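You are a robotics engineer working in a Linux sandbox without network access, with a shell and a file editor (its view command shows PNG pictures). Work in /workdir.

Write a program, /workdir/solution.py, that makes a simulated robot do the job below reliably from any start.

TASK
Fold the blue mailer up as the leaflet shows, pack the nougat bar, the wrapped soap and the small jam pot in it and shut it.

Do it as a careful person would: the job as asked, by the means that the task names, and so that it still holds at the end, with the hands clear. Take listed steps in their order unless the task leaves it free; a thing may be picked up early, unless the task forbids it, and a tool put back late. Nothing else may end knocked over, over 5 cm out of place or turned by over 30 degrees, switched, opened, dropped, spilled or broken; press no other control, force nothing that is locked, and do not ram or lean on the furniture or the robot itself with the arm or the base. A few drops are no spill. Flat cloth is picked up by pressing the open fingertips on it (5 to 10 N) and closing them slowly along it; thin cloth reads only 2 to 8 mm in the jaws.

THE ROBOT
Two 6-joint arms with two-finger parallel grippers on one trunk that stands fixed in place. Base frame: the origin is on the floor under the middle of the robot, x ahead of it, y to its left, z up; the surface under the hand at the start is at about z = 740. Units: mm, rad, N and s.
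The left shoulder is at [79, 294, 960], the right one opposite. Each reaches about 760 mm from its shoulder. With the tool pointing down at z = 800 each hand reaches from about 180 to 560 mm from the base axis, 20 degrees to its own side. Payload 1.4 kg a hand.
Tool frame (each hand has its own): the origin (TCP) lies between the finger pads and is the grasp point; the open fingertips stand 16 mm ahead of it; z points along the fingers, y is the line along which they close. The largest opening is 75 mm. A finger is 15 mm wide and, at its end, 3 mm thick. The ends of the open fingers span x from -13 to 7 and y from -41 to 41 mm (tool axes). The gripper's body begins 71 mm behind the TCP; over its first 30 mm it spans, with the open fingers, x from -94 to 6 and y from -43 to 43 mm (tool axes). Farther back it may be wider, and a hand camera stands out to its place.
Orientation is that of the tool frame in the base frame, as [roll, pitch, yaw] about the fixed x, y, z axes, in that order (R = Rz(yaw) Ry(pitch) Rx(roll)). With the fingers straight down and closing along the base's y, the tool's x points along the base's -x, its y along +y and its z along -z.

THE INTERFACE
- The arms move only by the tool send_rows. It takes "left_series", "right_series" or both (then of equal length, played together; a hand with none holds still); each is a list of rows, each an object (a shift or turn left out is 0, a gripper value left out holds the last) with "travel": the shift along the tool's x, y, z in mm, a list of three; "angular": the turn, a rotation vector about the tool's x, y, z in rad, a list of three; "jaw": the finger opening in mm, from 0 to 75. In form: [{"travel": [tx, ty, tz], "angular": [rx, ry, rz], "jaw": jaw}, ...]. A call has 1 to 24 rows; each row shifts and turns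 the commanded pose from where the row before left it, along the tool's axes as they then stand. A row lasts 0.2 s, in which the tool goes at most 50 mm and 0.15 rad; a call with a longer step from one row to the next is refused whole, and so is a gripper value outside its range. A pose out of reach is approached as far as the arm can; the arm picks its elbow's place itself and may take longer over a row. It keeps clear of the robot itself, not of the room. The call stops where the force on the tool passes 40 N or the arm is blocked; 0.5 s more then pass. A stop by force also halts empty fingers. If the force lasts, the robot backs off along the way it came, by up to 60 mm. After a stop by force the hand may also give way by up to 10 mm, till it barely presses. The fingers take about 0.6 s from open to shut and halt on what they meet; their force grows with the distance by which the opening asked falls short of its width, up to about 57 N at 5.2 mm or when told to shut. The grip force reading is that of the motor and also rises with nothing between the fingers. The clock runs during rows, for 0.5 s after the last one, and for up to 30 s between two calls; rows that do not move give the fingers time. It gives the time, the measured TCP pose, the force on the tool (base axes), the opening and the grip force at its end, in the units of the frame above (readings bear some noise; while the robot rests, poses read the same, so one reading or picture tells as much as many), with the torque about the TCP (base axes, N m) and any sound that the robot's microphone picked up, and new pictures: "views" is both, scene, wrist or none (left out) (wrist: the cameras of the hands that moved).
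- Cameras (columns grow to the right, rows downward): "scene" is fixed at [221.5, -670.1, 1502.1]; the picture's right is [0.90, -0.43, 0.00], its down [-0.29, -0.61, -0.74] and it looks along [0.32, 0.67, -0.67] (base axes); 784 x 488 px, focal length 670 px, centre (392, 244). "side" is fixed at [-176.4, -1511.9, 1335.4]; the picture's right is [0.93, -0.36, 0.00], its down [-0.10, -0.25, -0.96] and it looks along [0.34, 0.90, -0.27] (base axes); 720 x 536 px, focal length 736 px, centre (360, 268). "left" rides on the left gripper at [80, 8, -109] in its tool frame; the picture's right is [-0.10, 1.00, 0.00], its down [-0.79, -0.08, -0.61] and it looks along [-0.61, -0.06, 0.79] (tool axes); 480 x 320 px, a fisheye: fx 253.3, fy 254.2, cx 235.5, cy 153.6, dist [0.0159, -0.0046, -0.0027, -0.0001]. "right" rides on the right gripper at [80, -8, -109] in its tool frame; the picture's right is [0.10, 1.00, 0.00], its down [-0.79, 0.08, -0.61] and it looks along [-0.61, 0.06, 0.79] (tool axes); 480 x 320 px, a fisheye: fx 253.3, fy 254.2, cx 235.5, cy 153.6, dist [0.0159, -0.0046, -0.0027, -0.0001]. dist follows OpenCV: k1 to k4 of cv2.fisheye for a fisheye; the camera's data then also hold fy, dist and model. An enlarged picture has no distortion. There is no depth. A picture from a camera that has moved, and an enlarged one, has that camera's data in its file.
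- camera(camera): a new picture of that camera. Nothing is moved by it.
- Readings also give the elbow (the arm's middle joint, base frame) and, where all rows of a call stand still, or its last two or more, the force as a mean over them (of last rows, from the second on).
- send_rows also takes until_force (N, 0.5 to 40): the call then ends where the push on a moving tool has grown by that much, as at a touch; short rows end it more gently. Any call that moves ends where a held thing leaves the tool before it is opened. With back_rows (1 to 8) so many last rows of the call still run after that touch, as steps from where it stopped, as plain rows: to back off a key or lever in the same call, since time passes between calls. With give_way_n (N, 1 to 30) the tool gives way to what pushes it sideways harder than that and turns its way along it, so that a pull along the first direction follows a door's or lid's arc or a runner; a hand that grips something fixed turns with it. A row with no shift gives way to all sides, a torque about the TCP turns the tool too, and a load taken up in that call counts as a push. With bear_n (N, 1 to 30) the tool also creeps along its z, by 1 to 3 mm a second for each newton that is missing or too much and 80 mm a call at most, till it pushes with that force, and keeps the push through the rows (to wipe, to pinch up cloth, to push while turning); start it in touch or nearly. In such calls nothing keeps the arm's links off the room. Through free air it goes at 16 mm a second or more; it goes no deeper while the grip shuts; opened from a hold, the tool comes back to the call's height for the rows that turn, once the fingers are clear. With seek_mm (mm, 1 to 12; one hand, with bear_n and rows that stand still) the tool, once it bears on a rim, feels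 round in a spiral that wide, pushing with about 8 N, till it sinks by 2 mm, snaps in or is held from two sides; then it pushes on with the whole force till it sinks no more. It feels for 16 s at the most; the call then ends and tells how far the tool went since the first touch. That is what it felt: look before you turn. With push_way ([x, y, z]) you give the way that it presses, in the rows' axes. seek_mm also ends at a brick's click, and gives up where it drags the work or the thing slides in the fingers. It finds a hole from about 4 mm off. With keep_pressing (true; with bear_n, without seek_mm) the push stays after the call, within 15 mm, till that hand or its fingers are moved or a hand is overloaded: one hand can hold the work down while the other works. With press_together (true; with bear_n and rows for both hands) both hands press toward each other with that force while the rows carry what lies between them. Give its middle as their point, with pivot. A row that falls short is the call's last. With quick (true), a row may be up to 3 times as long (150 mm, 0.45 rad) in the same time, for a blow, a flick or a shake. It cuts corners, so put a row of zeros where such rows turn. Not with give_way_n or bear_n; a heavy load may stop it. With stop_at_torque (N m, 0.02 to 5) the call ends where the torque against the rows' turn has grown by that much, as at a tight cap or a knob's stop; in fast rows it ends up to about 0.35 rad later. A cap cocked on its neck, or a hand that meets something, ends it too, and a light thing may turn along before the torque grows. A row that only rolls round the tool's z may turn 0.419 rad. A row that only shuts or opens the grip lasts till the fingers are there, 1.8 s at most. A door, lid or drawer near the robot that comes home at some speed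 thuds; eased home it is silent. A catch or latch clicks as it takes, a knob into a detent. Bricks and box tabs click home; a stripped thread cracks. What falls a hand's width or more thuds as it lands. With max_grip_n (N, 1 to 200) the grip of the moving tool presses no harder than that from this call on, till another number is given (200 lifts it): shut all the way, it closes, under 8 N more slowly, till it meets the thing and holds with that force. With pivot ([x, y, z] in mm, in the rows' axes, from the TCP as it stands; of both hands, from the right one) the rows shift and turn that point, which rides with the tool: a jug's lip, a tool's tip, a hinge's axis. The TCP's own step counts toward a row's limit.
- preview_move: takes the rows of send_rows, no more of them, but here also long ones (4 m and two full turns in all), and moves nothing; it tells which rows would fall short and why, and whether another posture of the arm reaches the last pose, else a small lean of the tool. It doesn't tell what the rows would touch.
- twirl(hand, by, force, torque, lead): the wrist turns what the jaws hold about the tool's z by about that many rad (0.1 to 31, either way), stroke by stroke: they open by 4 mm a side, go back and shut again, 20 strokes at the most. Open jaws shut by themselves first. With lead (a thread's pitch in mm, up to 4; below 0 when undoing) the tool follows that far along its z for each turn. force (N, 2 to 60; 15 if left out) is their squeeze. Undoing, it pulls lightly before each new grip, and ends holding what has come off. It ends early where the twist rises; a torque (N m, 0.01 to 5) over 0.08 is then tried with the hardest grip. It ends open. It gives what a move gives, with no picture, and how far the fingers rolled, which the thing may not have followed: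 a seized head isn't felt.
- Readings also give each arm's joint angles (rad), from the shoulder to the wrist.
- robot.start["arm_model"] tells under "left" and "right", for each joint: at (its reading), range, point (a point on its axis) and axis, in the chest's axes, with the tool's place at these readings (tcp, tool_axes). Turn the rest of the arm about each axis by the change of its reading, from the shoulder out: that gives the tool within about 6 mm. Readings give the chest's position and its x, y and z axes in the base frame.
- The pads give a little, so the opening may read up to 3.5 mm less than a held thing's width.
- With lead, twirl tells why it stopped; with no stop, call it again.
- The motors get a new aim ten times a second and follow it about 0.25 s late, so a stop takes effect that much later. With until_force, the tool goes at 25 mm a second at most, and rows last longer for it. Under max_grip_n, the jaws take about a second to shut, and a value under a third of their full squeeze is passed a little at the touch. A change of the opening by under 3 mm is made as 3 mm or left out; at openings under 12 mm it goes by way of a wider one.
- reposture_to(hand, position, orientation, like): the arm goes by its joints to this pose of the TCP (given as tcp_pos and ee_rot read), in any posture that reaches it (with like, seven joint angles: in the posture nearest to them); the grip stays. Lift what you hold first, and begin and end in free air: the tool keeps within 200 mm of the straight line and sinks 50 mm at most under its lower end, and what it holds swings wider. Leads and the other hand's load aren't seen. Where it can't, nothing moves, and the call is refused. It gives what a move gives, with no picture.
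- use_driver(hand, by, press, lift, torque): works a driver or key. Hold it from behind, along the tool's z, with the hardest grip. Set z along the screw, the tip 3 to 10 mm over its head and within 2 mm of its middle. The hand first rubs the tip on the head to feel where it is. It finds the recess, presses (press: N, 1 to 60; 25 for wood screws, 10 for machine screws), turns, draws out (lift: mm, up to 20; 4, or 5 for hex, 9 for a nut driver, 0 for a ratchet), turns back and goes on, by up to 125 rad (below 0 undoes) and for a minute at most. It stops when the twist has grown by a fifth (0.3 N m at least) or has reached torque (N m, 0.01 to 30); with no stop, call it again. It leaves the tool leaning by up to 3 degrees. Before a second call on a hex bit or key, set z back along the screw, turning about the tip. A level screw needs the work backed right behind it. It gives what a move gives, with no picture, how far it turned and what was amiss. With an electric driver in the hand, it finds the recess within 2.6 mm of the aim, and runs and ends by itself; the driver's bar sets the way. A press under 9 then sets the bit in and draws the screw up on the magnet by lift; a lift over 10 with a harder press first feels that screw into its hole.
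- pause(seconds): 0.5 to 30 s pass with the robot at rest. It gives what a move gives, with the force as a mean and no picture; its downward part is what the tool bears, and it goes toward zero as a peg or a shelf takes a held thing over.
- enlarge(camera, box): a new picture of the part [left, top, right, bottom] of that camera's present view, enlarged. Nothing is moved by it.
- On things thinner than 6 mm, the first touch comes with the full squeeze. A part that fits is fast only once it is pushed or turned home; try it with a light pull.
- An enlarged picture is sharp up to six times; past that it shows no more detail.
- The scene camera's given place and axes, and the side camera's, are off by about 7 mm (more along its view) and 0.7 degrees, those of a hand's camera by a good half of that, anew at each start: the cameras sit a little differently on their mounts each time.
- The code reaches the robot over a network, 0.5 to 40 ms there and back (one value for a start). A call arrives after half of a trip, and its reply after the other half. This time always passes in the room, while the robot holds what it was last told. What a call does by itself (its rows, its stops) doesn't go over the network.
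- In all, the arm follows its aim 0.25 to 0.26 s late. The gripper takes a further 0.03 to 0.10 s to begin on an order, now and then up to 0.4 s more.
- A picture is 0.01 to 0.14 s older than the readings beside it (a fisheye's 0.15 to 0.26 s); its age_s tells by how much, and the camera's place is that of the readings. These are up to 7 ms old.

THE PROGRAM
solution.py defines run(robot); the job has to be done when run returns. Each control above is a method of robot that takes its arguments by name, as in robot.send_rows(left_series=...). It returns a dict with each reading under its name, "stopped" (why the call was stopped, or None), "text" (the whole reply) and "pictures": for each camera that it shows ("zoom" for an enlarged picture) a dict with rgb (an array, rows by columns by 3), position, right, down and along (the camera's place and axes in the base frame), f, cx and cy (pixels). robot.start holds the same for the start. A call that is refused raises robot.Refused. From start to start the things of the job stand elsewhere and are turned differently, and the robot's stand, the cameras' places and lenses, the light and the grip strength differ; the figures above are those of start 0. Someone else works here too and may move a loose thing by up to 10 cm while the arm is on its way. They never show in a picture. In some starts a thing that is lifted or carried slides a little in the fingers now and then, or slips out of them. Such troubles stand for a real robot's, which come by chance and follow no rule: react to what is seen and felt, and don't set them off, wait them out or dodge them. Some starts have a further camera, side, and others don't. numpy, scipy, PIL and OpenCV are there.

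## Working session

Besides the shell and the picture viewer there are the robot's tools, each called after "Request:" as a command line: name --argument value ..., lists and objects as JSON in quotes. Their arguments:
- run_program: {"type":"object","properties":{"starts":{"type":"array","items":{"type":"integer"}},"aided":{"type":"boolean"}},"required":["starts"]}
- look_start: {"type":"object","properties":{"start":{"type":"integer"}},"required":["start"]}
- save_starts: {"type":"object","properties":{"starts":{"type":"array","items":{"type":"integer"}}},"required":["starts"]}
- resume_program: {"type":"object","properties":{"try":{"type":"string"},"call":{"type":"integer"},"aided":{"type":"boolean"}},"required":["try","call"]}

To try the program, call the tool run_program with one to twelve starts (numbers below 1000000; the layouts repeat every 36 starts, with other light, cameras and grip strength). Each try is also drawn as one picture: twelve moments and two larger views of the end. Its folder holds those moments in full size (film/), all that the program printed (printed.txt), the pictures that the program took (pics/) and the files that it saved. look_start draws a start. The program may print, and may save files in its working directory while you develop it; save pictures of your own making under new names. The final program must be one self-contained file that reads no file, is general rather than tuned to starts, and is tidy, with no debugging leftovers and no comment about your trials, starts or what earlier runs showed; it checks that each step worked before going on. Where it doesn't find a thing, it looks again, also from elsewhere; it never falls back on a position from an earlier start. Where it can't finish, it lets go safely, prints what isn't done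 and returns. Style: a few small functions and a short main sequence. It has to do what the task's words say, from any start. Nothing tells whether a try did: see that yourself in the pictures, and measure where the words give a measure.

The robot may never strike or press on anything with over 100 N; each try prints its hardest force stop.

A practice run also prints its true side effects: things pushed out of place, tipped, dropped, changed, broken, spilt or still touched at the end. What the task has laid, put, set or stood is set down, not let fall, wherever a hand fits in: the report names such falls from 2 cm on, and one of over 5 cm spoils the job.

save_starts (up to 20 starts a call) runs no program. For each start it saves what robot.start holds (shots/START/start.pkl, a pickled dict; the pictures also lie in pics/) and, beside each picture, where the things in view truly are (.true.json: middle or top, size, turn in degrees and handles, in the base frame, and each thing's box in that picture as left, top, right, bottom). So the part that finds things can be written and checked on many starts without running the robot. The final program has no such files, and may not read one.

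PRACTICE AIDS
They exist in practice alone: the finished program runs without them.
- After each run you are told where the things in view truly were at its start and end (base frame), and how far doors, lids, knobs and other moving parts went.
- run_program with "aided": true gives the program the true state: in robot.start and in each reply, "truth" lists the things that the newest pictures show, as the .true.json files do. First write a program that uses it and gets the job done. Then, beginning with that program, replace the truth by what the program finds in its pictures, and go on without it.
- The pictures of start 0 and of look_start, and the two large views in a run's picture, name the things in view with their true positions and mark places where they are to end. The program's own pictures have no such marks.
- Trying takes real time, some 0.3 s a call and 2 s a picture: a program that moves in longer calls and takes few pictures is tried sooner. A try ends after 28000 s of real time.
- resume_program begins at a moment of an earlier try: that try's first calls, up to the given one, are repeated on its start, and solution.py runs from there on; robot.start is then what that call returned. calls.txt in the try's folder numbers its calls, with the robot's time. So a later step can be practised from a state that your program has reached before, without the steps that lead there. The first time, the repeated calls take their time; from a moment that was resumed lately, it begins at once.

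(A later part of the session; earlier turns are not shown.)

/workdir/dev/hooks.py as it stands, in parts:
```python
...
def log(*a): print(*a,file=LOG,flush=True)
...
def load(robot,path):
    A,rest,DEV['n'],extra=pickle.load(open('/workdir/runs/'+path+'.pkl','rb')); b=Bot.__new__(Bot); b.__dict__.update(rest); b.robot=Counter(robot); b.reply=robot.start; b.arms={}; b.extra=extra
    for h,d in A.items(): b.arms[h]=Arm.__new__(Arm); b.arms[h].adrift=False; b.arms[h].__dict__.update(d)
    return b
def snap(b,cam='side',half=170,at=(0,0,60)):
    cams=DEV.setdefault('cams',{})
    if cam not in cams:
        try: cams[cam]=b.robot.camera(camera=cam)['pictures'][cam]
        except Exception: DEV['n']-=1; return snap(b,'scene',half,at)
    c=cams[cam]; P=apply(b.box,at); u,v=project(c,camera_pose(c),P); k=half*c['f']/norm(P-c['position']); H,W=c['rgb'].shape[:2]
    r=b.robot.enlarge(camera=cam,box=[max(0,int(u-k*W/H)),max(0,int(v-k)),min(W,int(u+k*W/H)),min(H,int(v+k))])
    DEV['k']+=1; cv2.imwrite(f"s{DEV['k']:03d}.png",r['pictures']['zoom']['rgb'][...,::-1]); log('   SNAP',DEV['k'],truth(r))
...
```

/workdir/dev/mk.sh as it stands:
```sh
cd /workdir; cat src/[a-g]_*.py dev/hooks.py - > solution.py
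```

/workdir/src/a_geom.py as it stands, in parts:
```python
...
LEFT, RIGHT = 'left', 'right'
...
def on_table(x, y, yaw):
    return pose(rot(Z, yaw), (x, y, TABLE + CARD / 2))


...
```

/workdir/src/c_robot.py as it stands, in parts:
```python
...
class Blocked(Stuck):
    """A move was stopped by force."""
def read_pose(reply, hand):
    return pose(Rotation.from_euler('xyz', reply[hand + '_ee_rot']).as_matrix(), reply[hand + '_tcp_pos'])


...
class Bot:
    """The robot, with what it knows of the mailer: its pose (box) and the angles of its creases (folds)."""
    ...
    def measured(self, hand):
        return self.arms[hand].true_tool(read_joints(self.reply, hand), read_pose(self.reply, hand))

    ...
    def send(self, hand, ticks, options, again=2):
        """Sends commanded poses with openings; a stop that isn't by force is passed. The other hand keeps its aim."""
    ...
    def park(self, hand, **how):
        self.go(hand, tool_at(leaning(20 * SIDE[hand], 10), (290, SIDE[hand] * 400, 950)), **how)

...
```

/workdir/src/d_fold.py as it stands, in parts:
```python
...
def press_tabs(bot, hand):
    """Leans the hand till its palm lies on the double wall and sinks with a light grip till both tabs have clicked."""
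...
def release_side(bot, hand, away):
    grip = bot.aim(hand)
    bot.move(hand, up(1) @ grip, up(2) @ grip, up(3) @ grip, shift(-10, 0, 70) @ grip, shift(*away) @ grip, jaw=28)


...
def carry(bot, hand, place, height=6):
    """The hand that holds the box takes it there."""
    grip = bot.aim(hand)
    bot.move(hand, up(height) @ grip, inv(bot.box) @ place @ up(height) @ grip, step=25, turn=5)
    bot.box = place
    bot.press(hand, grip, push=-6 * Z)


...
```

Request:
resume_program --try "092_start317" --call 224 --aided true

```text
start 317: the program ran to its end; ended at 347 s after 0 calls; force stops 1, the hardest at 40 N; side effects: gift mailer right side is still touched; gift mailer right inner is still touched; gift mailer left side is still touched; gift mailer left inner is still touched; gift mailer left roll is still touched; picture: runs/098_start317/film.png
truly, at the start (base frame, mm): blue mailer middle [480.0, -230.0, 741.0], turned -83.0 degrees; nougat bar middle [700.0, 3.0, 748.0], turned -179.0 degrees; blue mailer inside top [484.0, -230.0, 743.0], turned -83.0 degrees; wrapped soap middle [390.0, 33.0, 750.0], turned -30.0 degrees; small jam pot middle [517.0, 113.0, 755.0], turned 152.0 degrees; blue mailer front wall middle [394.0, -241.0, 741.0], turned to 0.0 degrees (shut 90.0, open 0.0); blue mailer left front ear middle [381.0, -127.0, 741.0], turned to -0.0 degrees (shut 90.0, open 0.0); blue mailer right front ear middle [409.0, -355.0, 741.0], turned to -0.0 degrees (shut 90.0, open 0.0); blue mailer left outer wall middle [465.0, -107.0, 741.0], turned to -0.0 degrees (shut 90.0, open 0.0); blue mailer right outer wall middle [495.0, -353.0, 741.0], turned to -0.0 degrees (shut 90.0, open 0.0); blue mailer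 left wall top middle [460.0, -73.0, 741.0], turned to 0.0 degrees (shut 90.0, open 0.0); blue mailer left inner wall middle [456.0, -40.0, 741.0], turned to 0.0 degrees (shut 90.0, open 0.0); blue mailer back wall middle [566.0, -220.0, 741.0], turned to -0.0 degrees (shut 90.0, open 0.0); blue mailer right wall top middle [499.0, -387.0, 741.0], turned to 0.0 degrees (shut 90.0, open 0.0); blue mailer left back ear middle [551.0, -106.0, 741.0], turned to 0.0 degrees (shut 90.0, open 0.0); blue mailer right inner wall middle [503.0, -420.0, 741.0], turned to 0.0 degrees (shut 90.0, open 0.0)
truly, at the end (base frame, mm): blue mailer middle [411.0, -180.0, 742.0], turned -103.0 degrees; nougat bar middle [700.0, 3.0, 748.0], turned -179.0 degrees; wrapped soap middle [390.0, 33.0, 750.0], turned -30.0 degrees; small jam pot middle [517.0, 113.0, 755.0], turned 152.0 degrees; blue mailer left outer wall middle [431.0, -89.0, 772.0], turned to 89.9 degrees (shut 90.0, open 0.0); blue mailer left inner wall middle [430.0, -96.0, 775.0], turned to 109.3 degrees (shut 90.0, open 0.0); blue mailer left back ear middle [463.0, -100.0, 772.0], turned to 89.5 degrees (shut 90.0, open 0.0); blue mailer right front ear middle [359.0, -261.0, 772.0], turned to 89.8 degrees (shut 90.0, open 0.0); blue mailer right inner wall middle [392.0, -265.0, 774.0], turned to 99.8 degrees (shut 90.0, open 0.0); blue mailer right outer wall middle [390.0, -271.0, 772.0], turned to 90.2 degrees (shut 90.0, open 0.0); blue mailer right wall top middle [391.0, -268.0, 803.0], turned to 80.6 degrees (shut 90.0, open 0.0); blue mailer left wall top middle [430.0, -93.0, 804.0], turned to 70.7 degrees (shut 90.0, open 0.0); blue mailer left front ear middle [398.0, -85.0, 772.0], turned to 89.5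 degrees (shut 90.0, open 0.0); blue mailer front wall middle [354.0, -168.0, 772.0], turned to 86.7 degrees (shut 90.0, open 0.0); blue mailer back wall middle [468.0, -193.0, 772.0], turned to 86.6 degrees (shut 90.0, open 0.0); blue mailer left lid wing middle [495.0, -92.0, 858.0], turned to 0.0 degrees (shut 90.0, open 0.0)
truly, parts that move: blue mailer front wall turns from 90 (shut) to 0 (open) degrees: 0 at the start, 0 to 86.7 on the way, 86.7 at the end; blue mailer left front ear turns from 90 (shut) to 0 (open) degrees: -0 at the start, -0 to 89.5 on the way, 89.5 at the end; blue mailer right front ear turns from 90 (shut) to 0 (open) degrees: -0 at the start, -0 to 89.8 on the way, 89.8 at the end; blue mailer left outer wall turns from 90 (shut) to 0 (open) degrees: -0 at the start, -0 to 89.9 on the way, 89.9 at the end; blue mailer right outer wall turns from 90 (shut) to 0 (open) degrees: -0 at the start, -0 to 90.2 on the way, 90.2 at the end; blue mailer left wall top turns from 90 (shut) to 0 (open) degrees: 0 at the start, 0 to 70.7 on the way, 70.7 at the end; blue mailer left inner wall turns from 90 (shut) to 0 (open) degrees: 0 at the start, 0 to 109.3 on the way, 109.3 at the end; blue mailer back wall turns from 90 (shut) to 0 (open) degrees: -0 at the start, -0 to 86.6 on the way, 86.6 at the end
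```

```bash
cd /workdir; cut -c1-180 runs/098_start317/log.txt
```

```text
CRASH Traceback (most recent call last):
  File "solution.py", line 1627, in run
    press_tabs(bot,LEFT)
    ~~~~~~~~~~^^^^^^^^^^
  File "solution.py", line 1594, in g
    save(b,'_'.join([name]+[x for x in a if isinstance(x,str)]).replace(' ','_')+(a[0].name[:4] if a and isinstance(a[0],Good) else ''),args=[tuple(x) if isinstance(x,Good) else x 
    ~~~~^^^^^^^^^^^^^^^^^^^^^^^^^^^^^^^^^^^^^^^^^^^^^^^^^^^^^^^^^^^^^^^^^^^^^^^^^^^^^^^^^^^^^^^^^^^^^^^^^^^^^^^^^^^^^^^^^^^^^^^^^^^^^^^^^^^^^^^^^^^^^^^^^^^^^^^^^^^^^^^^^^^^^^^^^^^^
  File "solution.py", line 1577, in save
    pickle.dump(({h:a.__dict__ for h,a in b.arms.items()},{k:v for k,v in b.__dict__.items() if k not in('robot','reply','arms')},DEV['n'],extra),open(name+'.pkl','wb')); log('SAVE
    ~~~~~~~~~~~^^^^^^^^^^^^^^^^^^^^^^^^^^^^^^^^^^^^^^^^^^^^^^^^^^^^^^^^^^^^^^^^^^^^^^^^^^^^^^^^^^^^^^^^^^^^^^^^^^^^^^^^^^^^^^^^^^^^^^^^^^^^^^^^^^^^^^^^^^^^^^^^^^^^^^^^^^
AttributeError: Can't get local object 'run.<locals>.fake'
```

```bash
cd /workdir; sh dev/mk.sh <<'E'
def run(robot):
    bot=load(robot,'093_start317/press_tabs_left'); DEV['n']=224
    L,R=bot.arms[LEFT],bot.arms[RIGHT]
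    real=Bot.move; k=[0]
    def move(s,*a,**kw):
        k[0]+=1
        if k[0]==1: return
        if k[0]==2:
            held=R.sent; R.sent=read_pose(robot.start,RIGHT); L.sent=read_pose(robot.start,LEFT); L.adrift=R.adrift=True
            bot.send(RIGHT,[(held,np.nan)],{},-1); L.goal,L.push=bot.measured(LEFT),np.zeros(3)
            raise Blocked('x')
        real(s,*a,**kw)
    Bot.move=move
    try:
        press_tabs(bot,LEFT)
        release_side(bot, LEFT, (-20, 120, 130))
        carry(bot, RIGHT, on_table(410, -185, -40))
        release_side(bot, RIGHT, (10, -40, 150))
        bot.park(RIGHT)
        snap(bot)
    except Exception: log('CRASH',traceback.format_exc())
E
```

```text
(no output)
```

Request:
resume_program --try "092_start317" --call 224 --aided true

```text
start 317: the program ran to its end; ended at 369 s after 17 calls; force stops 1, the hardest at 40 N; side effects: none; picture: runs/099_start317/film.png
truly, at the start (base frame, mm): blue mailer middle [480.0, -230.0, 741.0], turned -83.0 degrees; nougat bar middle [700.0, 3.0, 748.0], turned -179.0 degrees; blue mailer inside top [484.0, -230.0, 743.0], turned -83.0 degrees; wrapped soap middle [390.0, 33.0, 750.0], turned -30.0 degrees; small jam pot middle [517.0, 113.0, 755.0], turned 152.0 degrees; blue mailer front wall middle [394.0, -241.0, 741.0], turned to 0.0 degrees (shut 90.0, open 0.0); blue mailer left front ear middle [381.0, -127.0, 741.0], turned to -0.0 degrees (shut 90.0, open 0.0); blue mailer right front ear middle [409.0, -355.0, 741.0], turned to -0.0 degrees (shut 90.0, open 0.0); blue mailer left outer wall middle [465.0, -107.0, 741.0], turned to -0.0 degrees (shut 90.0, open 0.0); blue mailer right outer wall middle [495.0, -353.0, 741.0], turned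 to -0.0 degrees (shut 90.0, open 0.0); blue mailer left wall top middle [460.0, -73.0, 741.0], turned to 0.0 degrees (shut 90.0, open 0.0); blue mailer left inner wall middle [456.0, -40.0, 741.0], turned to 0.0 degrees (shut 90.0, open 0.0); blue mailer back wall middle [566.0, -220.0, 741.0], turned to -0.0 degrees (shut 90.0, open 0.0); blue mailer right wall top middle [499.0, -387.0, 741.0], turned to 0.0 degrees (shut 90.0, open 0.0); blue mailer left back ear middle [551.0, -106.0, 741.0], turned to 0.0 degrees (shut 90.0, open 0.0); blue mailer right inner wall middle [503.0, -420.0, 741.0], turned to 0.0 degrees (shut 90.0, open 0.0)
truly, at the end (base frame, mm): blue mailer middle [401.0, -184.0, 741.0], turned -129.0 degrees; nougat bar middle [700.0, 3.0, 748.0], turned -179.0 degrees; blue mailer inside top [404.0, -187.0, 743.0], turned -129.0 degrees; wrapped soap middle [390.0, 33.0, 750.0], turned -30.0 degrees; small jam pot middle [517.0, 113.0, 755.0], turned 152.0 degrees; blue mailer right lid wing middle [380.0, -302.0, 858.0], turned to -0.1 degrees (shut 90.0, open 0.0); blue mailer left wall top middle [459.0, -115.0, 803.0], turned to 80.4 degrees (shut 90.0, open 0.0); blue mailer left front ear middle [434.0, -94.0, 771.0], turned to 89.5 degrees (shut 90.0, open 0.0); blue mailer left outer wall middle [461.0, -112.0, 772.0], turned to 89.6 degrees (shut 90.0, open 0.0); blue mailer left inner wall middle [456.0, -118.0, 774.0], turned to 98.8 degrees (shut 90.0, open 0.0); blue mailer left lid wing middle [513.0, -141.0, 858.0], turned to 0.0 degrees (shut 90.0, open 0.0); blue mailer right wall top middle [344.0, -254.0, 803.0], turned to 80.5 degrees (shut 90.0, open 0.0); blue mailer left back ear middle [483.0, -135.0, 771.0], turned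 to 89.5 degrees (shut 90.0, open 0.0); blue mailer front wall middle [357.0, -148.0, 772.0], turned to 89.1 degrees (shut 90.0, open 0.0); blue mailer tuck flap middle [447.0, -222.0, 939.0], turned to 0.4 degrees (shut 90.0, open 0.0); blue mailer right outer wall middle [342.0, -257.0, 772.0], turned to 89.6 degrees (shut 90.0, open 0.0)
truly, parts that move: blue mailer front wall turns from 90 (shut) to 0 (open) degrees: 0 at the start, 0 to 89.1 on the way, 89.1 at the end; blue mailer left front ear turns from 90 (shut) to 0 (open) degrees: -0 at the start, -0 to 89.8 on the way, 89.5 at the end; blue mailer right front ear turns from 90 (shut) to 0 (open) degrees: -0 at the start, -0 to 89.8 on the way, 89.5 at the end; blue mailer left outer wall turns from 90 (shut) to 0 (open) degrees: -0 at the start, -0 to 90.3 on the way, 89.6 at the end; blue mailer right outer wall turns from 90 (shut) to 0 (open) degrees: -0 at the start, -0 to 90.3 on the way, 89.6 at the end; blue mailer left wall top turns from 90 (shut) to 0 (open) degrees: 0 at the start, 0 to 80.5 on the way, 80.4 at the end; blue mailer left inner wall turns from 90 (shut) to 0 (open) degrees: 0 at the start, 0 to 117.3 on the way, 98.8 at the end; blue mailer back wall turns from 90 (shut) to 0 (open) degrees: -0 at the start, -0 to 89 on the way, 89 at the end
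```

```bash
cd /workdir; cut -c1-180 runs/099_start317/log.txt
```

```text
SAVED press_tabs_left at call 224
226 l 349 press_tabs to 36,90,26 e -0,-3,-3 F 2,-4,-0 w 14.0 g1 | liw=112 riw=100 rwt=81 lwt=61 bw=87 fw=87 [411,-181,1] y-12 t0
227 l 350 press_tabs to 36,90,14 e 2,-1,2 F -2,1,4 w 10.5 g1 | liw=117 riw=100 rwt=81 lwt=61 bw=87 fw=87 [411,-181,0] y-12 t0
228 l 352 press_tabs to 36,90,12 e 2,-1,3 F 1,-0,4 w 10.5 g2 | liw=116 riw=100 rwt=81 lwt=62 bw=87 fw=87 [411,-181,0] y-12 t0
229 l 353 press_tabs to 36,90,9 e 2,-1,5 F -4,4,9 w 10.5 g2 | liw=112 riw=100 rwt=81 lwt=66 bw=87 fw=87 [411,-181,0] y-12 t0
230 l 354 press_tabs to 36,90,7 e 2,-1,7 F -4,3,11 w 10.5 g2 | liw=110 riw=100 rwt=81 lwt=70 bw=87 fw=87 [411,-181,0] y-12 t0
231 l 356 press_tabs to 36,90,4 e 2,-0,8 F -8,4,13 w 10.5 g1 | liw=101 riw=100 rwt=81 lwt=78 bw=87 fw=87 [411,-181,0] y-12 t0
   TEXT 232 heard: click, click
232 l 357 press_tabs to 36,90,2 e 2,-0,10 F -9,5,15 w 10.5 g1 | riw=100 liw=99 rwt=81 lwt=80 bw=89 fw=89 [411,-181,0] y-12 t0
233 l 358 press_tabs to 36,90,26 e 0,0,-1 F 5,-4,-3 w 14.4 g0 | liw=99 riw=100 rwt=81 lwt=80 fw=89 bw=89 [411,-181,0] y-12 t0
234 l 360 press_tabs to -8,90,26 e -0,1,0 F -4,2,1 w 18.3 g0 | riw=100 liw=99 rwt=81 lwt=80 fw=89 [411,-181,0] y-12 t0
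235 l 362 release_side to -28,210,156 e 2,-1,-2 F 6,-3,1 w 28.5 g0 | riw=100 rwt=81 fw=89 bw=89 lwt=80 liw=99 [411,-181,0] y-12 t0
236 r 364 carry to -54,-81,30 e -2,1,-1 F -0,-1,0 w 8.6 g50 | riw=100 rwt=81 fw=89 bw=89 liw=99 lwt=80 [402,-185,2] y-40 t1
237 r 365 carry to -8,-90,26 e -3,-2,1 F -2,-0,20 w 8.6 g50 | riw=100 rwt=81 fw=89 bw=89 liw=99 lwt=80 [401,-184,1] y-39 t0
238 r 368 release_side to 2,-130,176 e 1,0,-3 F -0,0,-2 w 27.7 g0 | rwt=80 riw=99 lwt=80 liw=99 fw=89 [401,-184,0] y-39 t0
239 r 369 run to 46,-242,209 e 1,-1,-1 F -3,-0,-3 w 27.7 g0 | lwt=80 liw=99 rwt=80 fw=89 riw=99 [401,-184,0] y-39 t0
   SNAP 1 lwt=80 liw=99 rwt=80 fw=89 riw=99 [401,-184,0] y-39 t0
```

```bash
cd /workdir; cat src/[a-g]_*.py > solution.py; cp solution.py old/final100.py; python3 -c "import solution"; grep -nE "truth|open\(|log\(" solution.py; wc -l solution.py
```

```text
1179:    tint = -np.diff(np.log(colours + 6))
1518 solution.py
```

Request:
run_program --starts '[324,325,326,327,328,329,330,331,332,333,334,335]'

```text
start 324: the program ran to its end; ended at 487 s after 309 calls; force stops 0; side effects: none; picture: runs/100_start324/film.png
truly, at the start (base frame, mm): blue mailer middle [346.0, -114.0, 741.0], turned -109.0 degrees; nougat bar middle [480.0, 195.0, 748.0], turned 162.0 degrees; blue mailer inside top [350.0, -116.0, 743.0], turned -109.0 degrees; wrapped soap middle [369.0, 214.0, 750.0], turned 94.0 degrees; small jam pot middle [298.0, 192.0, 755.0], turned 128.0 degrees; blue mailer front wall middle [264.0, -86.0, 741.0], turned to 0.0 degrees (shut 90.0, open 0.0); blue mailer left front ear middle [302.0, 22.0, 741.0], turned to -0.0 degrees (shut 90.0, open 0.0); blue mailer left outer wall middle [386.0, 3.0, 741.0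], turned to -0.0 degrees (shut 90.0, open 0.0); blue mailer left wall top middle [397.0, 35.0, 741.0], turned to 0.0 degrees (shut 90.0, open 0.0); blue mailer right front ear middle [228.0, -195.0, 741.0], turned to -0.0 degrees (shut 90.0, open 0.0); blue mailer left inner wall middle [408.0, 66.0, 741.0], turned to 0.0 degrees (shut 90.0, open 0.0); blue mailer back wall middle [429.0, -143.0, 741.0], turned to -0.0 degrees (shut 90.0, open 0.0); blue mailer right outer wall middle [306.0, -232.0, 741.0], turned to -0.0 degrees (shut 90.0, open 0.0); blue mailer left back ear middle [464.0, -34.0, 741.0], turned to 0.0 degrees (shut 90.0, open 0.0); blue mailer right wall top middle [295.0, -264.0, 741.0], turned to 0.0 degrees (shut 90.0, open 0.0); blue mailer right back ear middle [390.0, -251.0, 741.0], turned to 0.0 degrees (shut 90.0, open 0.0)
truly, at the end (base frame, mm): blue mailer middle [383.0, -88.0, 741.0], turned -89.0 degrees; nougat bar middle [387.0, -89.0, 751.0], turned -179.0 degrees; blue mailer inside top [387.0, -88.0, 743.0], turned -89.0 degrees; wrapped soap middle [386.0, -43.0, 753.0], turned 179.0 degrees; small jam pot middle [379.0, -139.0, 758.0], turned 180.0 degrees; blue mailer right wall top middle [385.0, -178.0, 803.0], turned to 81.4 degrees (shut 90.0, open 0.0); blue mailer right front ear middle [353.0, -178.0, 771.0], turned to 89.5 degrees (shut 90.0, open 0.0); blue mailer right outer wall middle [385.0, -181.0, 772.0], turned to 89.6 degrees (shut 90.0, open 0.0); blue mailer right inner wall middle [385.0, -174.0, 774.0], turned to 97.8 degrees (shut 90.0, open 0.0); blue mailer right lid wing middle [385.0, -169.0, 778.0], turned to 92.8 degrees (shut 90.0, open 0.0); blue mailer right back ear middle [416.0, -177.0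, 770.0], turned to 89.5 degrees (shut 90.0, open 0.0); blue mailer lid middle [383.0, -88.0, 800.0], turned to 91.2 degrees (shut 90.0, open 0.0); blue mailer front wall middle [326.0, -89.0, 772.0], turned to 89.1 degrees (shut 90.0, open 0.0); blue mailer tuck flap middle [329.0, -89.0, 771.0], turned to 88.4 degrees (shut 90.0, open 0.0); blue mailer back wall middle [439.0, -86.0, 772.0], turned to 91.2 degrees (shut 90.0, open 0.0); blue mailer left wall top middle [381.0, 3.0, 803.0], turned to 79.7 degrees (shut 90.0, open 0.0)
truly, parts that move: blue mailer front wall turns from 90 (shut) to 0 (open) degrees: 0 at the start, 0 to 137.8 on the way, 89.1 at the end; blue mailer left front ear turns from 90 (shut) to 0 (open) degrees: -0 at the start, -2.6 to 166.4 on the way, 89.5 at the end; blue mailer left outer wall turns from 90 (shut) to 0 (open) degrees: -0 at the start, -4.5 to 90.5 on the way, 89.6 at the end; blue mailer left wall top turns from 90 (shut) to 0 (open) degrees: 0 at the start, -1.1 to 80.2 on the way, 79.7 at the end; blue mailer right front ear turns from 90 (shut) to 0 (open) degrees: -0 at the start, -2.6 to 172 on the way, 89.5 at the end; blue mailer left inner wall turns from 90 (shut) to 0 (open) degrees: 0 at the start, -0.5 to 124.6 on the way, 99.5 at the end; blue mailer back wall turns from 90 (shut) to 0 (open) degrees: -0 at the start, -0.9 to 92.3 on the way, 91.2 at the end; blue mailer right outer wall turns from 90 (shut) to 0 (open) degrees: -0 at the start, -1.4 to 90.4 on the way, 89.6 at the end
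The mailer is folded, packed and shut.

start 325: the program ran to its end; ended at 537 s after 341 calls; force stops 0; side effects: none; picture: runs/100_start325/film.png
truly, at the start (base frame, mm): blue mailer middle [357.0, -116.0, 741.0], turned -90.0 degrees; nougat bar middle [606.0, 113.0, 748.0], turned 103.0 degrees; blue mailer inside top [361.0, -116.0, 743.0], turned -90.0 degrees; wrapped soap middle [484.0, 109.0, 750.0], turned -23.0 degrees; small jam pot middle [332.0, 160.0, 755.0], turned -97.0 degrees; blue mailer front wall middle [270.0, -116.0, 741.0], turned to 0.0 degrees (shut 90.0, open 0.0); blue mailer right front ear middle [271.0, -231.0, 741.0], turned to -0.0 degrees (shut 90.0, open 0.0); blue mailer left front ear middle [272.0, -1.0, 741.0], turned to -0.0 degrees (shut 90.0, open 0.0); blue mailer right outer wall middle [356.0, -240.0, 741.0], turned to -0.0 degrees (shut 90.0, open 0.0); blue mailer left outer wall middle [358.0, 8.0, 741.0], turned to -0.0 degrees (shut 90.0, open 0.0); blue mailer back wall middle [444.0, -117.0, 741.0], turned to -0.0 degrees (shut 90.0, open 0.0); blue mailer right wall top middle [356.0, -274.0, 741.0], turned to 0.0 degrees (shut 90.0, open 0.0); blue mailer left wall top middle [358.0, 42.0, 741.0], turned to 0.0 degrees (shut 90.0, open 0.0); blue mailer right back ear middle [442.0, -232.0, 741.0], turned to 0.0 degrees (shut 90.0, open 0.0); blue mailer left back ear middle [443.0, -2.0, 741.0], turned to 0.0 degrees (shut 90.0, open 0.0); blue mailer left inner wall middle [358.0, 75.0, 741.0], turned to 0.0 degrees (shut 90.0, open 0.0)
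truly, at the end (base frame, mm): blue mailer middle [397.0, -86.0, 741.0], turned -90.0 degrees; nougat bar middle [400.0, -85.0, 751.0], turned 180.0 degrees; blue mailer inside top [401.0, -86.0, 743.0], turned -90.0 degrees; wrapped soap middle [400.0, -42.0, 753.0], turned -2.0 degrees; small jam pot middle [393.0, -132.0, 758.0], turned -40.0 degrees; blue mailer right wall top middle [397.0, -176.0, 803.0], turned to 81.3 degrees (shut 90.0, open 0.0); blue mailer right front ear middle [365.0, -176.0, 771.0], turned to 89.5 degrees (shut 90.0, open 0.0); blue mailer right outer wall middle [397.0, -179.0, 772.0], turned to 89.6 degrees (shut 90.0, open 0.0); blue mailer right inner wall middle [397.0, -172.0, 774.0], turned to 98.0 degrees (shut 90.0, open 0.0); blue mailer right lid wing middle [398.0, -167.0, 778.0], turned to 92.4 degrees (shut 90.0, open 0.0); blue mailer right back ear middle [428.0, -176.0, 770.0], turned to 89.5 degrees (shut 90.0, open 0.0); blue mailer lid middle [397.0, -86.0, 800.0], turned to 91.2 degrees (shut 90.0, open 0.0); blue mailer front wall middle [340.0, -86.0, 772.0], turned to 89.1 degrees (shut 90.0, open 0.0); blue mailer tuck flap middle [343.0, -86.0, 771.0], turned to 88.4 degrees (shut 90.0, open 0.0); blue mailer back wall middle [453.0, -85.0, 772.0], turned to 91.3 degrees (shut 90.0, open 0.0); blue mailer left wall top middle [397.0, 5.0, 803.0], turned to 79.1 degrees (shut 90.0, open 0.0)
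truly, parts that move: blue mailer front wall turns from 90 (shut) to 0 (open) degrees: 0 at the start, 0 to 138.2 on the way, 89.1 at the end; blue mailer right front ear turns from 90 (shut) to 0 (open) degrees: -0 at the start, -2.9 to 172 on the way, 89.5 at the end; blue mailer left front ear turns from 90 (shut) to 0 (open) degrees: -0 at the start, -2.8 to 165.6 on the way, 89.5 at the end; blue mailer right outer wall turns from 90 (shut) to 0 (open) degrees: -0 at the start, -1.3 to 90.4 on the way, 89.6 at the end; blue mailer left outer wall turns from 90 (shut) to 0 (open) degrees: -0 at the start, -3.2 to 90.5 on the way, 89.6 at the end; blue mailer back wall turns from 90 (shut) to 0 (open) degrees: -0 at the start, -2.5 to 92.4 on the way, 91.3 at the end; blue mailer right wall top turns from 90 (shut) to 0 (open) degrees: 0 at the start, 0 to 98.7 on the way, 81.3 at the end; blue mailer left wall top turns from 90 (shut) to 0 (open) degrees: 0 at the start, -0.2 to 79.9 on the way, 79.1 at the end
The mailer is folded, packed and shut.

start 326: the program ran to its end; ended at 499 s after 324 calls; force stops 0; side effects: none; picture: runs/100_start326/film.png
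truly, at the start (base frame, mm): blue mailer middle [333.0, -110.0, 741.0], turned -89.0 degrees; nougat bar middle [518.0, 203.0, 748.0], turned -71.0 degrees; blue mailer inside top [337.0, -110.0, 743.0], turned -89.0 degrees; wrapped soap middle [417.0, 172.0, 750.0], turned 162.0 degrees; small jam pot middle [238.0, 189.0, 755.0], turned 41.0 degrees; blue mailer front wall middle [247.0, -112.0, 741.0], turned to 0.0 degrees (shut 90.0, open 0.0); blue mailer back wall middle [420.0, -108.0, 741.0], turned to -0.0 degrees (shut 90.0, open 0.0); blue mailer left outer wall middle [331.0, 14.0, 741.0], turned to -0.0 degrees (shut 90.0, open 0.0); blue mailer left inner wall middle [330.0, 81.0, 741.0], turned to 0.0 degrees (shut 90.0, open 0.0); blue mailer left front ear middle [245.0, 3.0, 741.0], turned to -0.0 degrees (shut 90.0, open 0.0); blue mailer right outer wall middle [336.0, -234.0, 741.0], turned to -0.0 degrees (shut 90.0, open 0.0); blue mailer left wall top middle [330.0, 48.0, 741.0], turned to 0.0 degrees (shut 90.0, open 0.0); blue mailer right front ear middle [250.0, -227.0, 741.0], turned to -0.0 degrees (shut 90.0, open 0.0); blue mailer left back ear middle [417.0, 6.0, 741.0], turned to 0.0 degrees (shut 90.0, open 0.0); blue mailer right back ear middle [421.0, -223.0, 741.0], turned to 0.0 degrees (shut 90.0, open 0.0); blue mailer right wall top middle [336.0, -268.0, 741.0], turned to 0.0 degrees (shut 90.0, open 0.0)
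truly, at the end (base frame, mm): blue mailer middle [383.0, -84.0, 741.0], turned -90.0 degrees; nougat bar middle [385.0, -85.0, 751.0], turned 0.0 degrees; blue mailer inside top [387.0, -84.0, 743.0], turned -90.0 degrees; wrapped soap middle [388.0, -40.0, 753.0], turned 177.0 degrees; small jam pot middle [378.0, -133.0, 758.0], turned 161.0 degrees; blue mailer right wall top middle [383.0, -174.0, 803.0], turned to 81.1 degrees (shut 90.0, open 0.0); blue mailer right front ear middle [351.0, -174.0, 771.0], turned to 89.5 degrees (shut 90.0, open 0.0); blue mailer right outer wall middle [383.0, -177.0, 772.0], turned to 89.6 degrees (shut 90.0, open 0.0); blue mailer right inner wall middle [383.0, -170.0, 774.0], turned to 98.1 degrees (shut 90.0, open 0.0); blue mailer right lid wing middle [384.0, -164.0, 778.0], turned to 94.3 degrees (shut 90.0, open 0.0); blue mailer right back ear middle [414.0, -174.0, 770.0], turned to 89.5 degrees (shut 90.0, open 0.0); blue mailer lid middle [383.0, -84.0, 800.0], turned to 91.2 degrees (shut 90.0, open 0.0); blue mailer front wall middle [326.0, -84.0, 772.0], turned to 89.1 degrees (shut 90.0, open 0.0); blue mailer tuck flap middle [329.0, -84.0, 771.0], turned to 88.4 degrees (shut 90.0, open 0.0); blue mailer back wall middle [439.0, -84.0, 772.0], turned to 91.3 degrees (shut 90.0, open 0.0); blue mailer left wall top middle [383.0, 6.0, 803.0], turned to 79.9 degrees (shut 90.0, open 0.0)
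truly, parts that move: blue mailer front wall turns from 90 (shut) to 0 (open) degrees: 0 at the start, 0 to 137.6 on the way, 89.1 at the end; blue mailer back wall turns from 90 (shut) to 0 (open) degrees: -0 at the start, -1.1 to 137.3 on the way, 91.3 at the end; blue mailer left outer wall turns from 90 (shut) to 0 (open) degrees: -0 at the start, -4.4 to 90.5 on the way, 89.6 at the end; blue mailer left inner wall turns from 90 (shut) to 0 (open) degrees: 0 at the start, 0 to 125 on the way, 99.4 at the end; blue mailer left front ear turns from 90 (shut) to 0 (open) degrees: -0 at the start, -2.3 to 166.1 on the way, 89.5 at the end; blue mailer right outer wall turns from 90 (shut) to 0 (open) degrees: -0 at the start, -1.3 to 90.4 on the way, 89.6 at the end; blue mailer left wall top turns from 90 (shut) to 0 (open) degrees: 0 at the start, -0.1 to 80.8 on the way, 79.9 at the end; blue mailer right front ear turns from 90 (shut) to 0 (open) degrees: -0 at the start, -2.3 to 172 on the way, 89.5 at the end
The mailer is folded, packed and shut.

start 327: the program ran to its end; ended at 533 s after 345 calls; force stops 1, the hardest at 40 N; side effects: none; picture: runs/100_start327/film.png
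truly, at the start (base frame, mm): blue mailer middle [326.0, -225.0, 741.0], turned -81.0 degrees; nougat bar middle [386.0, 136.0, 748.0], turned 98.0 degrees; blue mailer inside top [330.0, -224.0, 743.0], turned -81.0 degrees; wrapped soap middle [327.0, 90.0, 750.0], turned 95.0 degrees; small jam pot middle [241.0, 167.0, 755.0], turned -102.0 degrees; blue mailer back wall middle [412.0, -211.0, 741.0], turned to -0.0 degrees (shut 90.0, open 0.0); blue mailer right back ear middle [429.0, -325.0, 741.0], turned to 0.0 degrees (shut 90.0, open 0.0); blue mailer lid middle [497.0, -198.0, 741.0], turned to -0.0 degrees (shut 90.0, open 0.0); blue mailer left back ear middle [393.0, -98.0, 741.0], turned to 0.0 degrees (shut 90.0, open 0.0); blue mailer right outer wall middle [345.0, -347.0, 741.0], turned to -0.0 degrees (shut 90.0, open 0.0); blue mailer front wall middle [241.0, -238.0, 741.0], turned to 0.0 degrees (shut 90.0, open 0.0); blue mailer left outer wall middle [307.0, -102.0, 741.0], turned to -0.0 degrees (shut 90.0, open 0.0); blue mailer left inner wall middle [297.0, -36.0, 741.0], turned to 0.0 degrees (shut 90.0, open 0.0); blue mailer right lid wing middle [513.0, -301.0, 741.0], turned to 0.0 degrees (shut 90.0, open 0.0); blue mailer right wall top middle [351.0, -381.0, 741.0], turned to 0.0 degrees (shut 90.0, open 0.0); blue mailer left lid wing middle [481.0, -95.0, 741.0], turned to 0.0 degrees (shut 90.0, open 0.0)
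truly, at the end (base frame, mm): blue mailer middle [397.0, -90.0, 741.0], turned -91.0 degrees; nougat bar middle [398.0, -90.0, 751.0], turned 180.0 degrees; blue mailer inside top [401.0, -90.0, 743.0], turned -91.0 degrees; wrapped soap middle [402.0, -47.0, 753.0], turned 178.0 degrees; small jam pot middle [392.0, -137.0, 758.0], turned -7.0 degrees; blue mailer right wall top middle [396.0, -180.0, 803.0], turned to 81.0 degrees (shut 90.0, open 0.0); blue mailer right front ear middle [364.0, -180.0, 771.0], turned to 89.5 degrees (shut 90.0, open 0.0); blue mailer right outer wall middle [396.0, -183.0, 772.0], turned to 89.6 degrees (shut 90.0, open 0.0); blue mailer right inner wall middle [396.0, -176.0, 774.0], turned to 98.2 degrees (shut 90.0, open 0.0); blue mailer right lid wing middle [396.0, -171.0, 778.0], turned to 92.8 degrees (shut 90.0, open 0.0); blue mailer right back ear middle [426.0, -180.0, 770.0], turned to 89.5 degrees (shut 90.0, open 0.0); blue mailer lid middle [397.0, -90.0, 800.0], turned to 91.2 degrees (shut 90.0, open 0.0); blue mailer front wall middle [340.0, -89.0, 772.0], turned to 89.1 degrees (shut 90.0, open 0.0); blue mailer tuck flap middle [343.0, -89.0, 771.0], turned to 88.4 degrees (shut 90.0, open 0.0); blue mailer back wall middle [452.0, -90.0, 772.0], turned to 91.3 degrees (shut 90.0, open 0.0); blue mailer left wall top middle [397.0, 0.0, 803.0], turned to 79.7 degrees (shut 90.0, open 0.0)
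truly, parts that move: blue mailer back wall turns from 90 (shut) to 0 (open) degrees: -0 at the start, -1.4 to 92.4 on the way, 91.3 at the end; blue mailer right back ear turns from 90 (shut) to 0 (open) degrees: 0 at the start, -1.3 to 172 on the way, 89.5 at the end; blue mailer lid turns from 90 (shut) to 0 (open) degrees: -0 at the start, -1.8 to 91.2 on the way, 91.2 at the end; blue mailer left back ear turns from 90 (shut) to 0 (open) degrees: 0 at the start, -2 to 172 on the way, 89.5 at the end; blue mailer right outer wall turns from 90 (shut) to 0 (open) degrees: -0 at the start, -1.6 to 90.4 on the way, 89.6 at the end; blue mailer front wall turns from 90 (shut) to 0 (open) degrees: 0 at the start, 0 to 138.6 on the way, 89.1 at the end; blue mailer left outer wall turns from 90 (shut) to 0 (open) degrees: -0 at the start, -3.2 to 90.5 on the way, 89.6 at the end; blue mailer left inner wall turns from 90 (shut) to 0 (open) degrees: 0 at the start, 0 to 123.9 on the way, 99.5 at the end
The mailer is folded, packed and shut.

start 328: the program ran to its end; ended at 524 s after 330 calls; force stops 0; side effects: none; picture: runs/100_start328/film.png
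truly, at the start (base frame, mm): blue mailer middle [441.0, -288.0, 741.0], turned -115.0 degrees; nougat bar middle [515.0, 36.0, 748.0], turned 166.0 degrees; blue mailer inside top [445.0, -290.0, 743.0], turned -115.0 degrees; wrapped soap middle [416.0, -19.0, 750.0], turned 17.0 degrees; small jam pot middle [340.0, 20.0, 755.0], turned 104.0 degrees; blue mailer right front ear middle [315.0, -356.0, 741.0], turned to -0.0 degrees (shut 90.0, open 0.0); blue mailer front wall middle [362.0, -251.0, 741.0], turned to 0.0 degrees (shut 90.0, open 0.0); blue mailer right outer wall middle [389.0, -400.0, 741.0], turned to -0.0 degrees (shut 90.0, open 0.0); blue mailer right wall top middle [374.0, -431.0, 741.0], turned to 0.0 degrees (shut 90.0, open 0.0); blue mailer right inner wall middle [360.0, -461.0, 741.0], turned to 0.0 degrees (shut 90.0, open 0.0); blue mailer right back ear middle [470.0, -428.0, 741.0], turned to 0.0 degrees (shut 90.0, open 0.0); blue mailer left front ear middle [412.0, -148.0, 741.0], turned to -0.0 degrees (shut 90.0, open 0.0); blue mailer back wall middle [520.0, -325.0, 741.0], turned to -0.0 degrees (shut 90.0, open 0.0); blue mailer left outer wall middle [493.0, -175.0, 741.0], turned to -0.0 degrees (shut 90.0, open 0.0); blue mailer left wall top middle [507.0, -145.0, 741.0], turned to 0.0 degrees (shut 90.0, open 0.0); blue mailer left back ear middle [567.0, -220.0, 741.0], turned to 0.0 degrees (shut 90.0, open 0.0)
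truly, at the end (base frame, mm): blue mailer middle [396.0, -88.0, 741.0], turned -89.0 degrees; nougat bar middle [398.0, -89.0, 751.0], turned -179.0 degrees; blue mailer inside top [400.0, -88.0, 743.0], turned -89.0 degrees; wrapped soap middle [402.0, -44.0, 753.0], turned 0.0 degrees; small jam pot middle [390.0, -138.0, 758.0], turned 177.0 degrees; blue mailer right wall top middle [398.0, -178.0, 803.0], turned to 80.8 degrees (shut 90.0, open 0.0); blue mailer right front ear middle [366.0, -179.0, 771.0], turned to 89.5 degrees (shut 90.0, open 0.0); blue mailer right outer wall middle [398.0, -182.0, 772.0], turned to 89.6 degrees (shut 90.0, open 0.0); blue mailer right inner wall middle [398.0, -174.0, 774.0], turned to 98.5 degrees (shut 90.0, open 0.0); blue mailer right lid wing middle [398.0, -168.0, 778.0], turned to 94.1 degrees (shut 90.0, open 0.0); blue mailer right back ear middle [429.0, -177.0, 770.0], turned to 89.5 degrees (shut 90.0, open 0.0); blue mailer lid middle [396.0, -88.0, 800.0], turned to 91.2 degrees (shut 90.0, open 0.0); blue mailer front wall middle [339.0, -89.0, 772.0], turned to 89.2 degrees (shut 90.0, open 0.0); blue mailer tuck flap middle [342.0, -89.0, 771.0], turned to 88.4 degrees (shut 90.0, open 0.0); blue mailer back wall middle [452.0, -87.0, 772.0], turned to 91.2 degrees (shut 90.0, open 0.0); blue mailer left wall top middle [394.0, 2.0, 803.0], turned to 80.3 degrees (shut 90.0, open 0.0)
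truly, parts that move: blue mailer right front ear turns from 90 (shut) to 0 (open) degrees: -0 at the start, -1.8 to 172 on the way, 89.5 at the end; blue mailer front wall turns from 90 (shut) to 0 (open) degrees: 0 at the start, 0 to 137.2 on the way, 89.2 at the end; blue mailer right outer wall turns from 90 (shut) to 0 (open) degrees: -0 at the start, -1.4 to 90.4 on the way, 89.6 at the end; blue mailer right wall top turns from 90 (shut) to 0 (open) degrees: 0 at the start, 0 to 99.1 on the way, 80.8 at the end; blue mailer right inner wall turns from 90 (shut) to 0 (open) degrees: 0 at the start, 0 to 109.1 on the way, 98.5 at the end; blue mailer right back ear turns from 90 (shut) to 0 (open) degrees: 0 at the start, -1.3 to 172 on the way, 89.5 at the end; blue mailer left front ear turns from 90 (shut) to 0 (open) degrees: -0 at the start, -1.8 to 165.6 on the way, 89.5 at the end; blue mailer back wall turns from 90 (shut) to 0 (open) degrees: -0 at the start, -0.3 to 92 on the way, 91.2 at the end
The mailer is folded, packed and shut.

start 329: the program ran to its end; ended at 510 s after 325 calls; force stops 0; side effects: none; picture: runs/100_start329/film.png
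truly, at the start (base frame, mm): blue mailer middle [448.0, -145.0, 741.0], turned -76.0 degrees; nougat bar middle [642.0, 175.0, 748.0], turned -28.0 degrees; blue mailer inside top [452.0, -144.0, 743.0], turned -76.0 degrees; wrapped soap middle [467.0, 172.0, 750.0], turned 91.0 degrees; small jam pot middle [606.0, 101.0, 755.0], turned 90.0 degrees; blue mailer front wall middle [364.0, -166.0, 741.0], turned to 0.0 degrees (shut 90.0, open 0.0); blue mailer left front ear middle [338.0, -54.0, 741.0], turned to -0.0 degrees (shut 90.0, open 0.0); blue mailer left outer wall middle [419.0, -25.0, 741.0], turned to -0.0 degrees (shut 90.0, open 0.0); blue mailer right front ear middle [393.0, -277.0, 741.0], turned to -0.0 degrees (shut 90.0, open 0.0); blue mailer left wall top middle [411.0, 8.0, 741.0], turned to 0.0 degrees (shut 90.0, open 0.0); blue mailer left inner wall middle [403.0, 41.0, 741.0], turned to 0.0 degrees (shut 90.0, open 0.0); blue mailer right outer wall middle [478.0, -266.0, 741.0], turned to -0.0 degrees (shut 90.0, open 0.0); blue mailer back wall middle [533.0, -124.0, 741.0], turned to -0.0 degrees (shut 90.0, open 0.0); blue mailer left back ear middle [504.0, -13.0, 741.0], turned to 0.0 degrees (shut 90.0, open 0.0); blue mailer right wall top middle [486.0, -298.0, 741.0], turned to 0.0 degrees (shut 90.0, open 0.0); blue mailer right back ear middle [559.0, -236.0, 741.0], turned to 0.0 degrees (shut 90.0, open 0.0)
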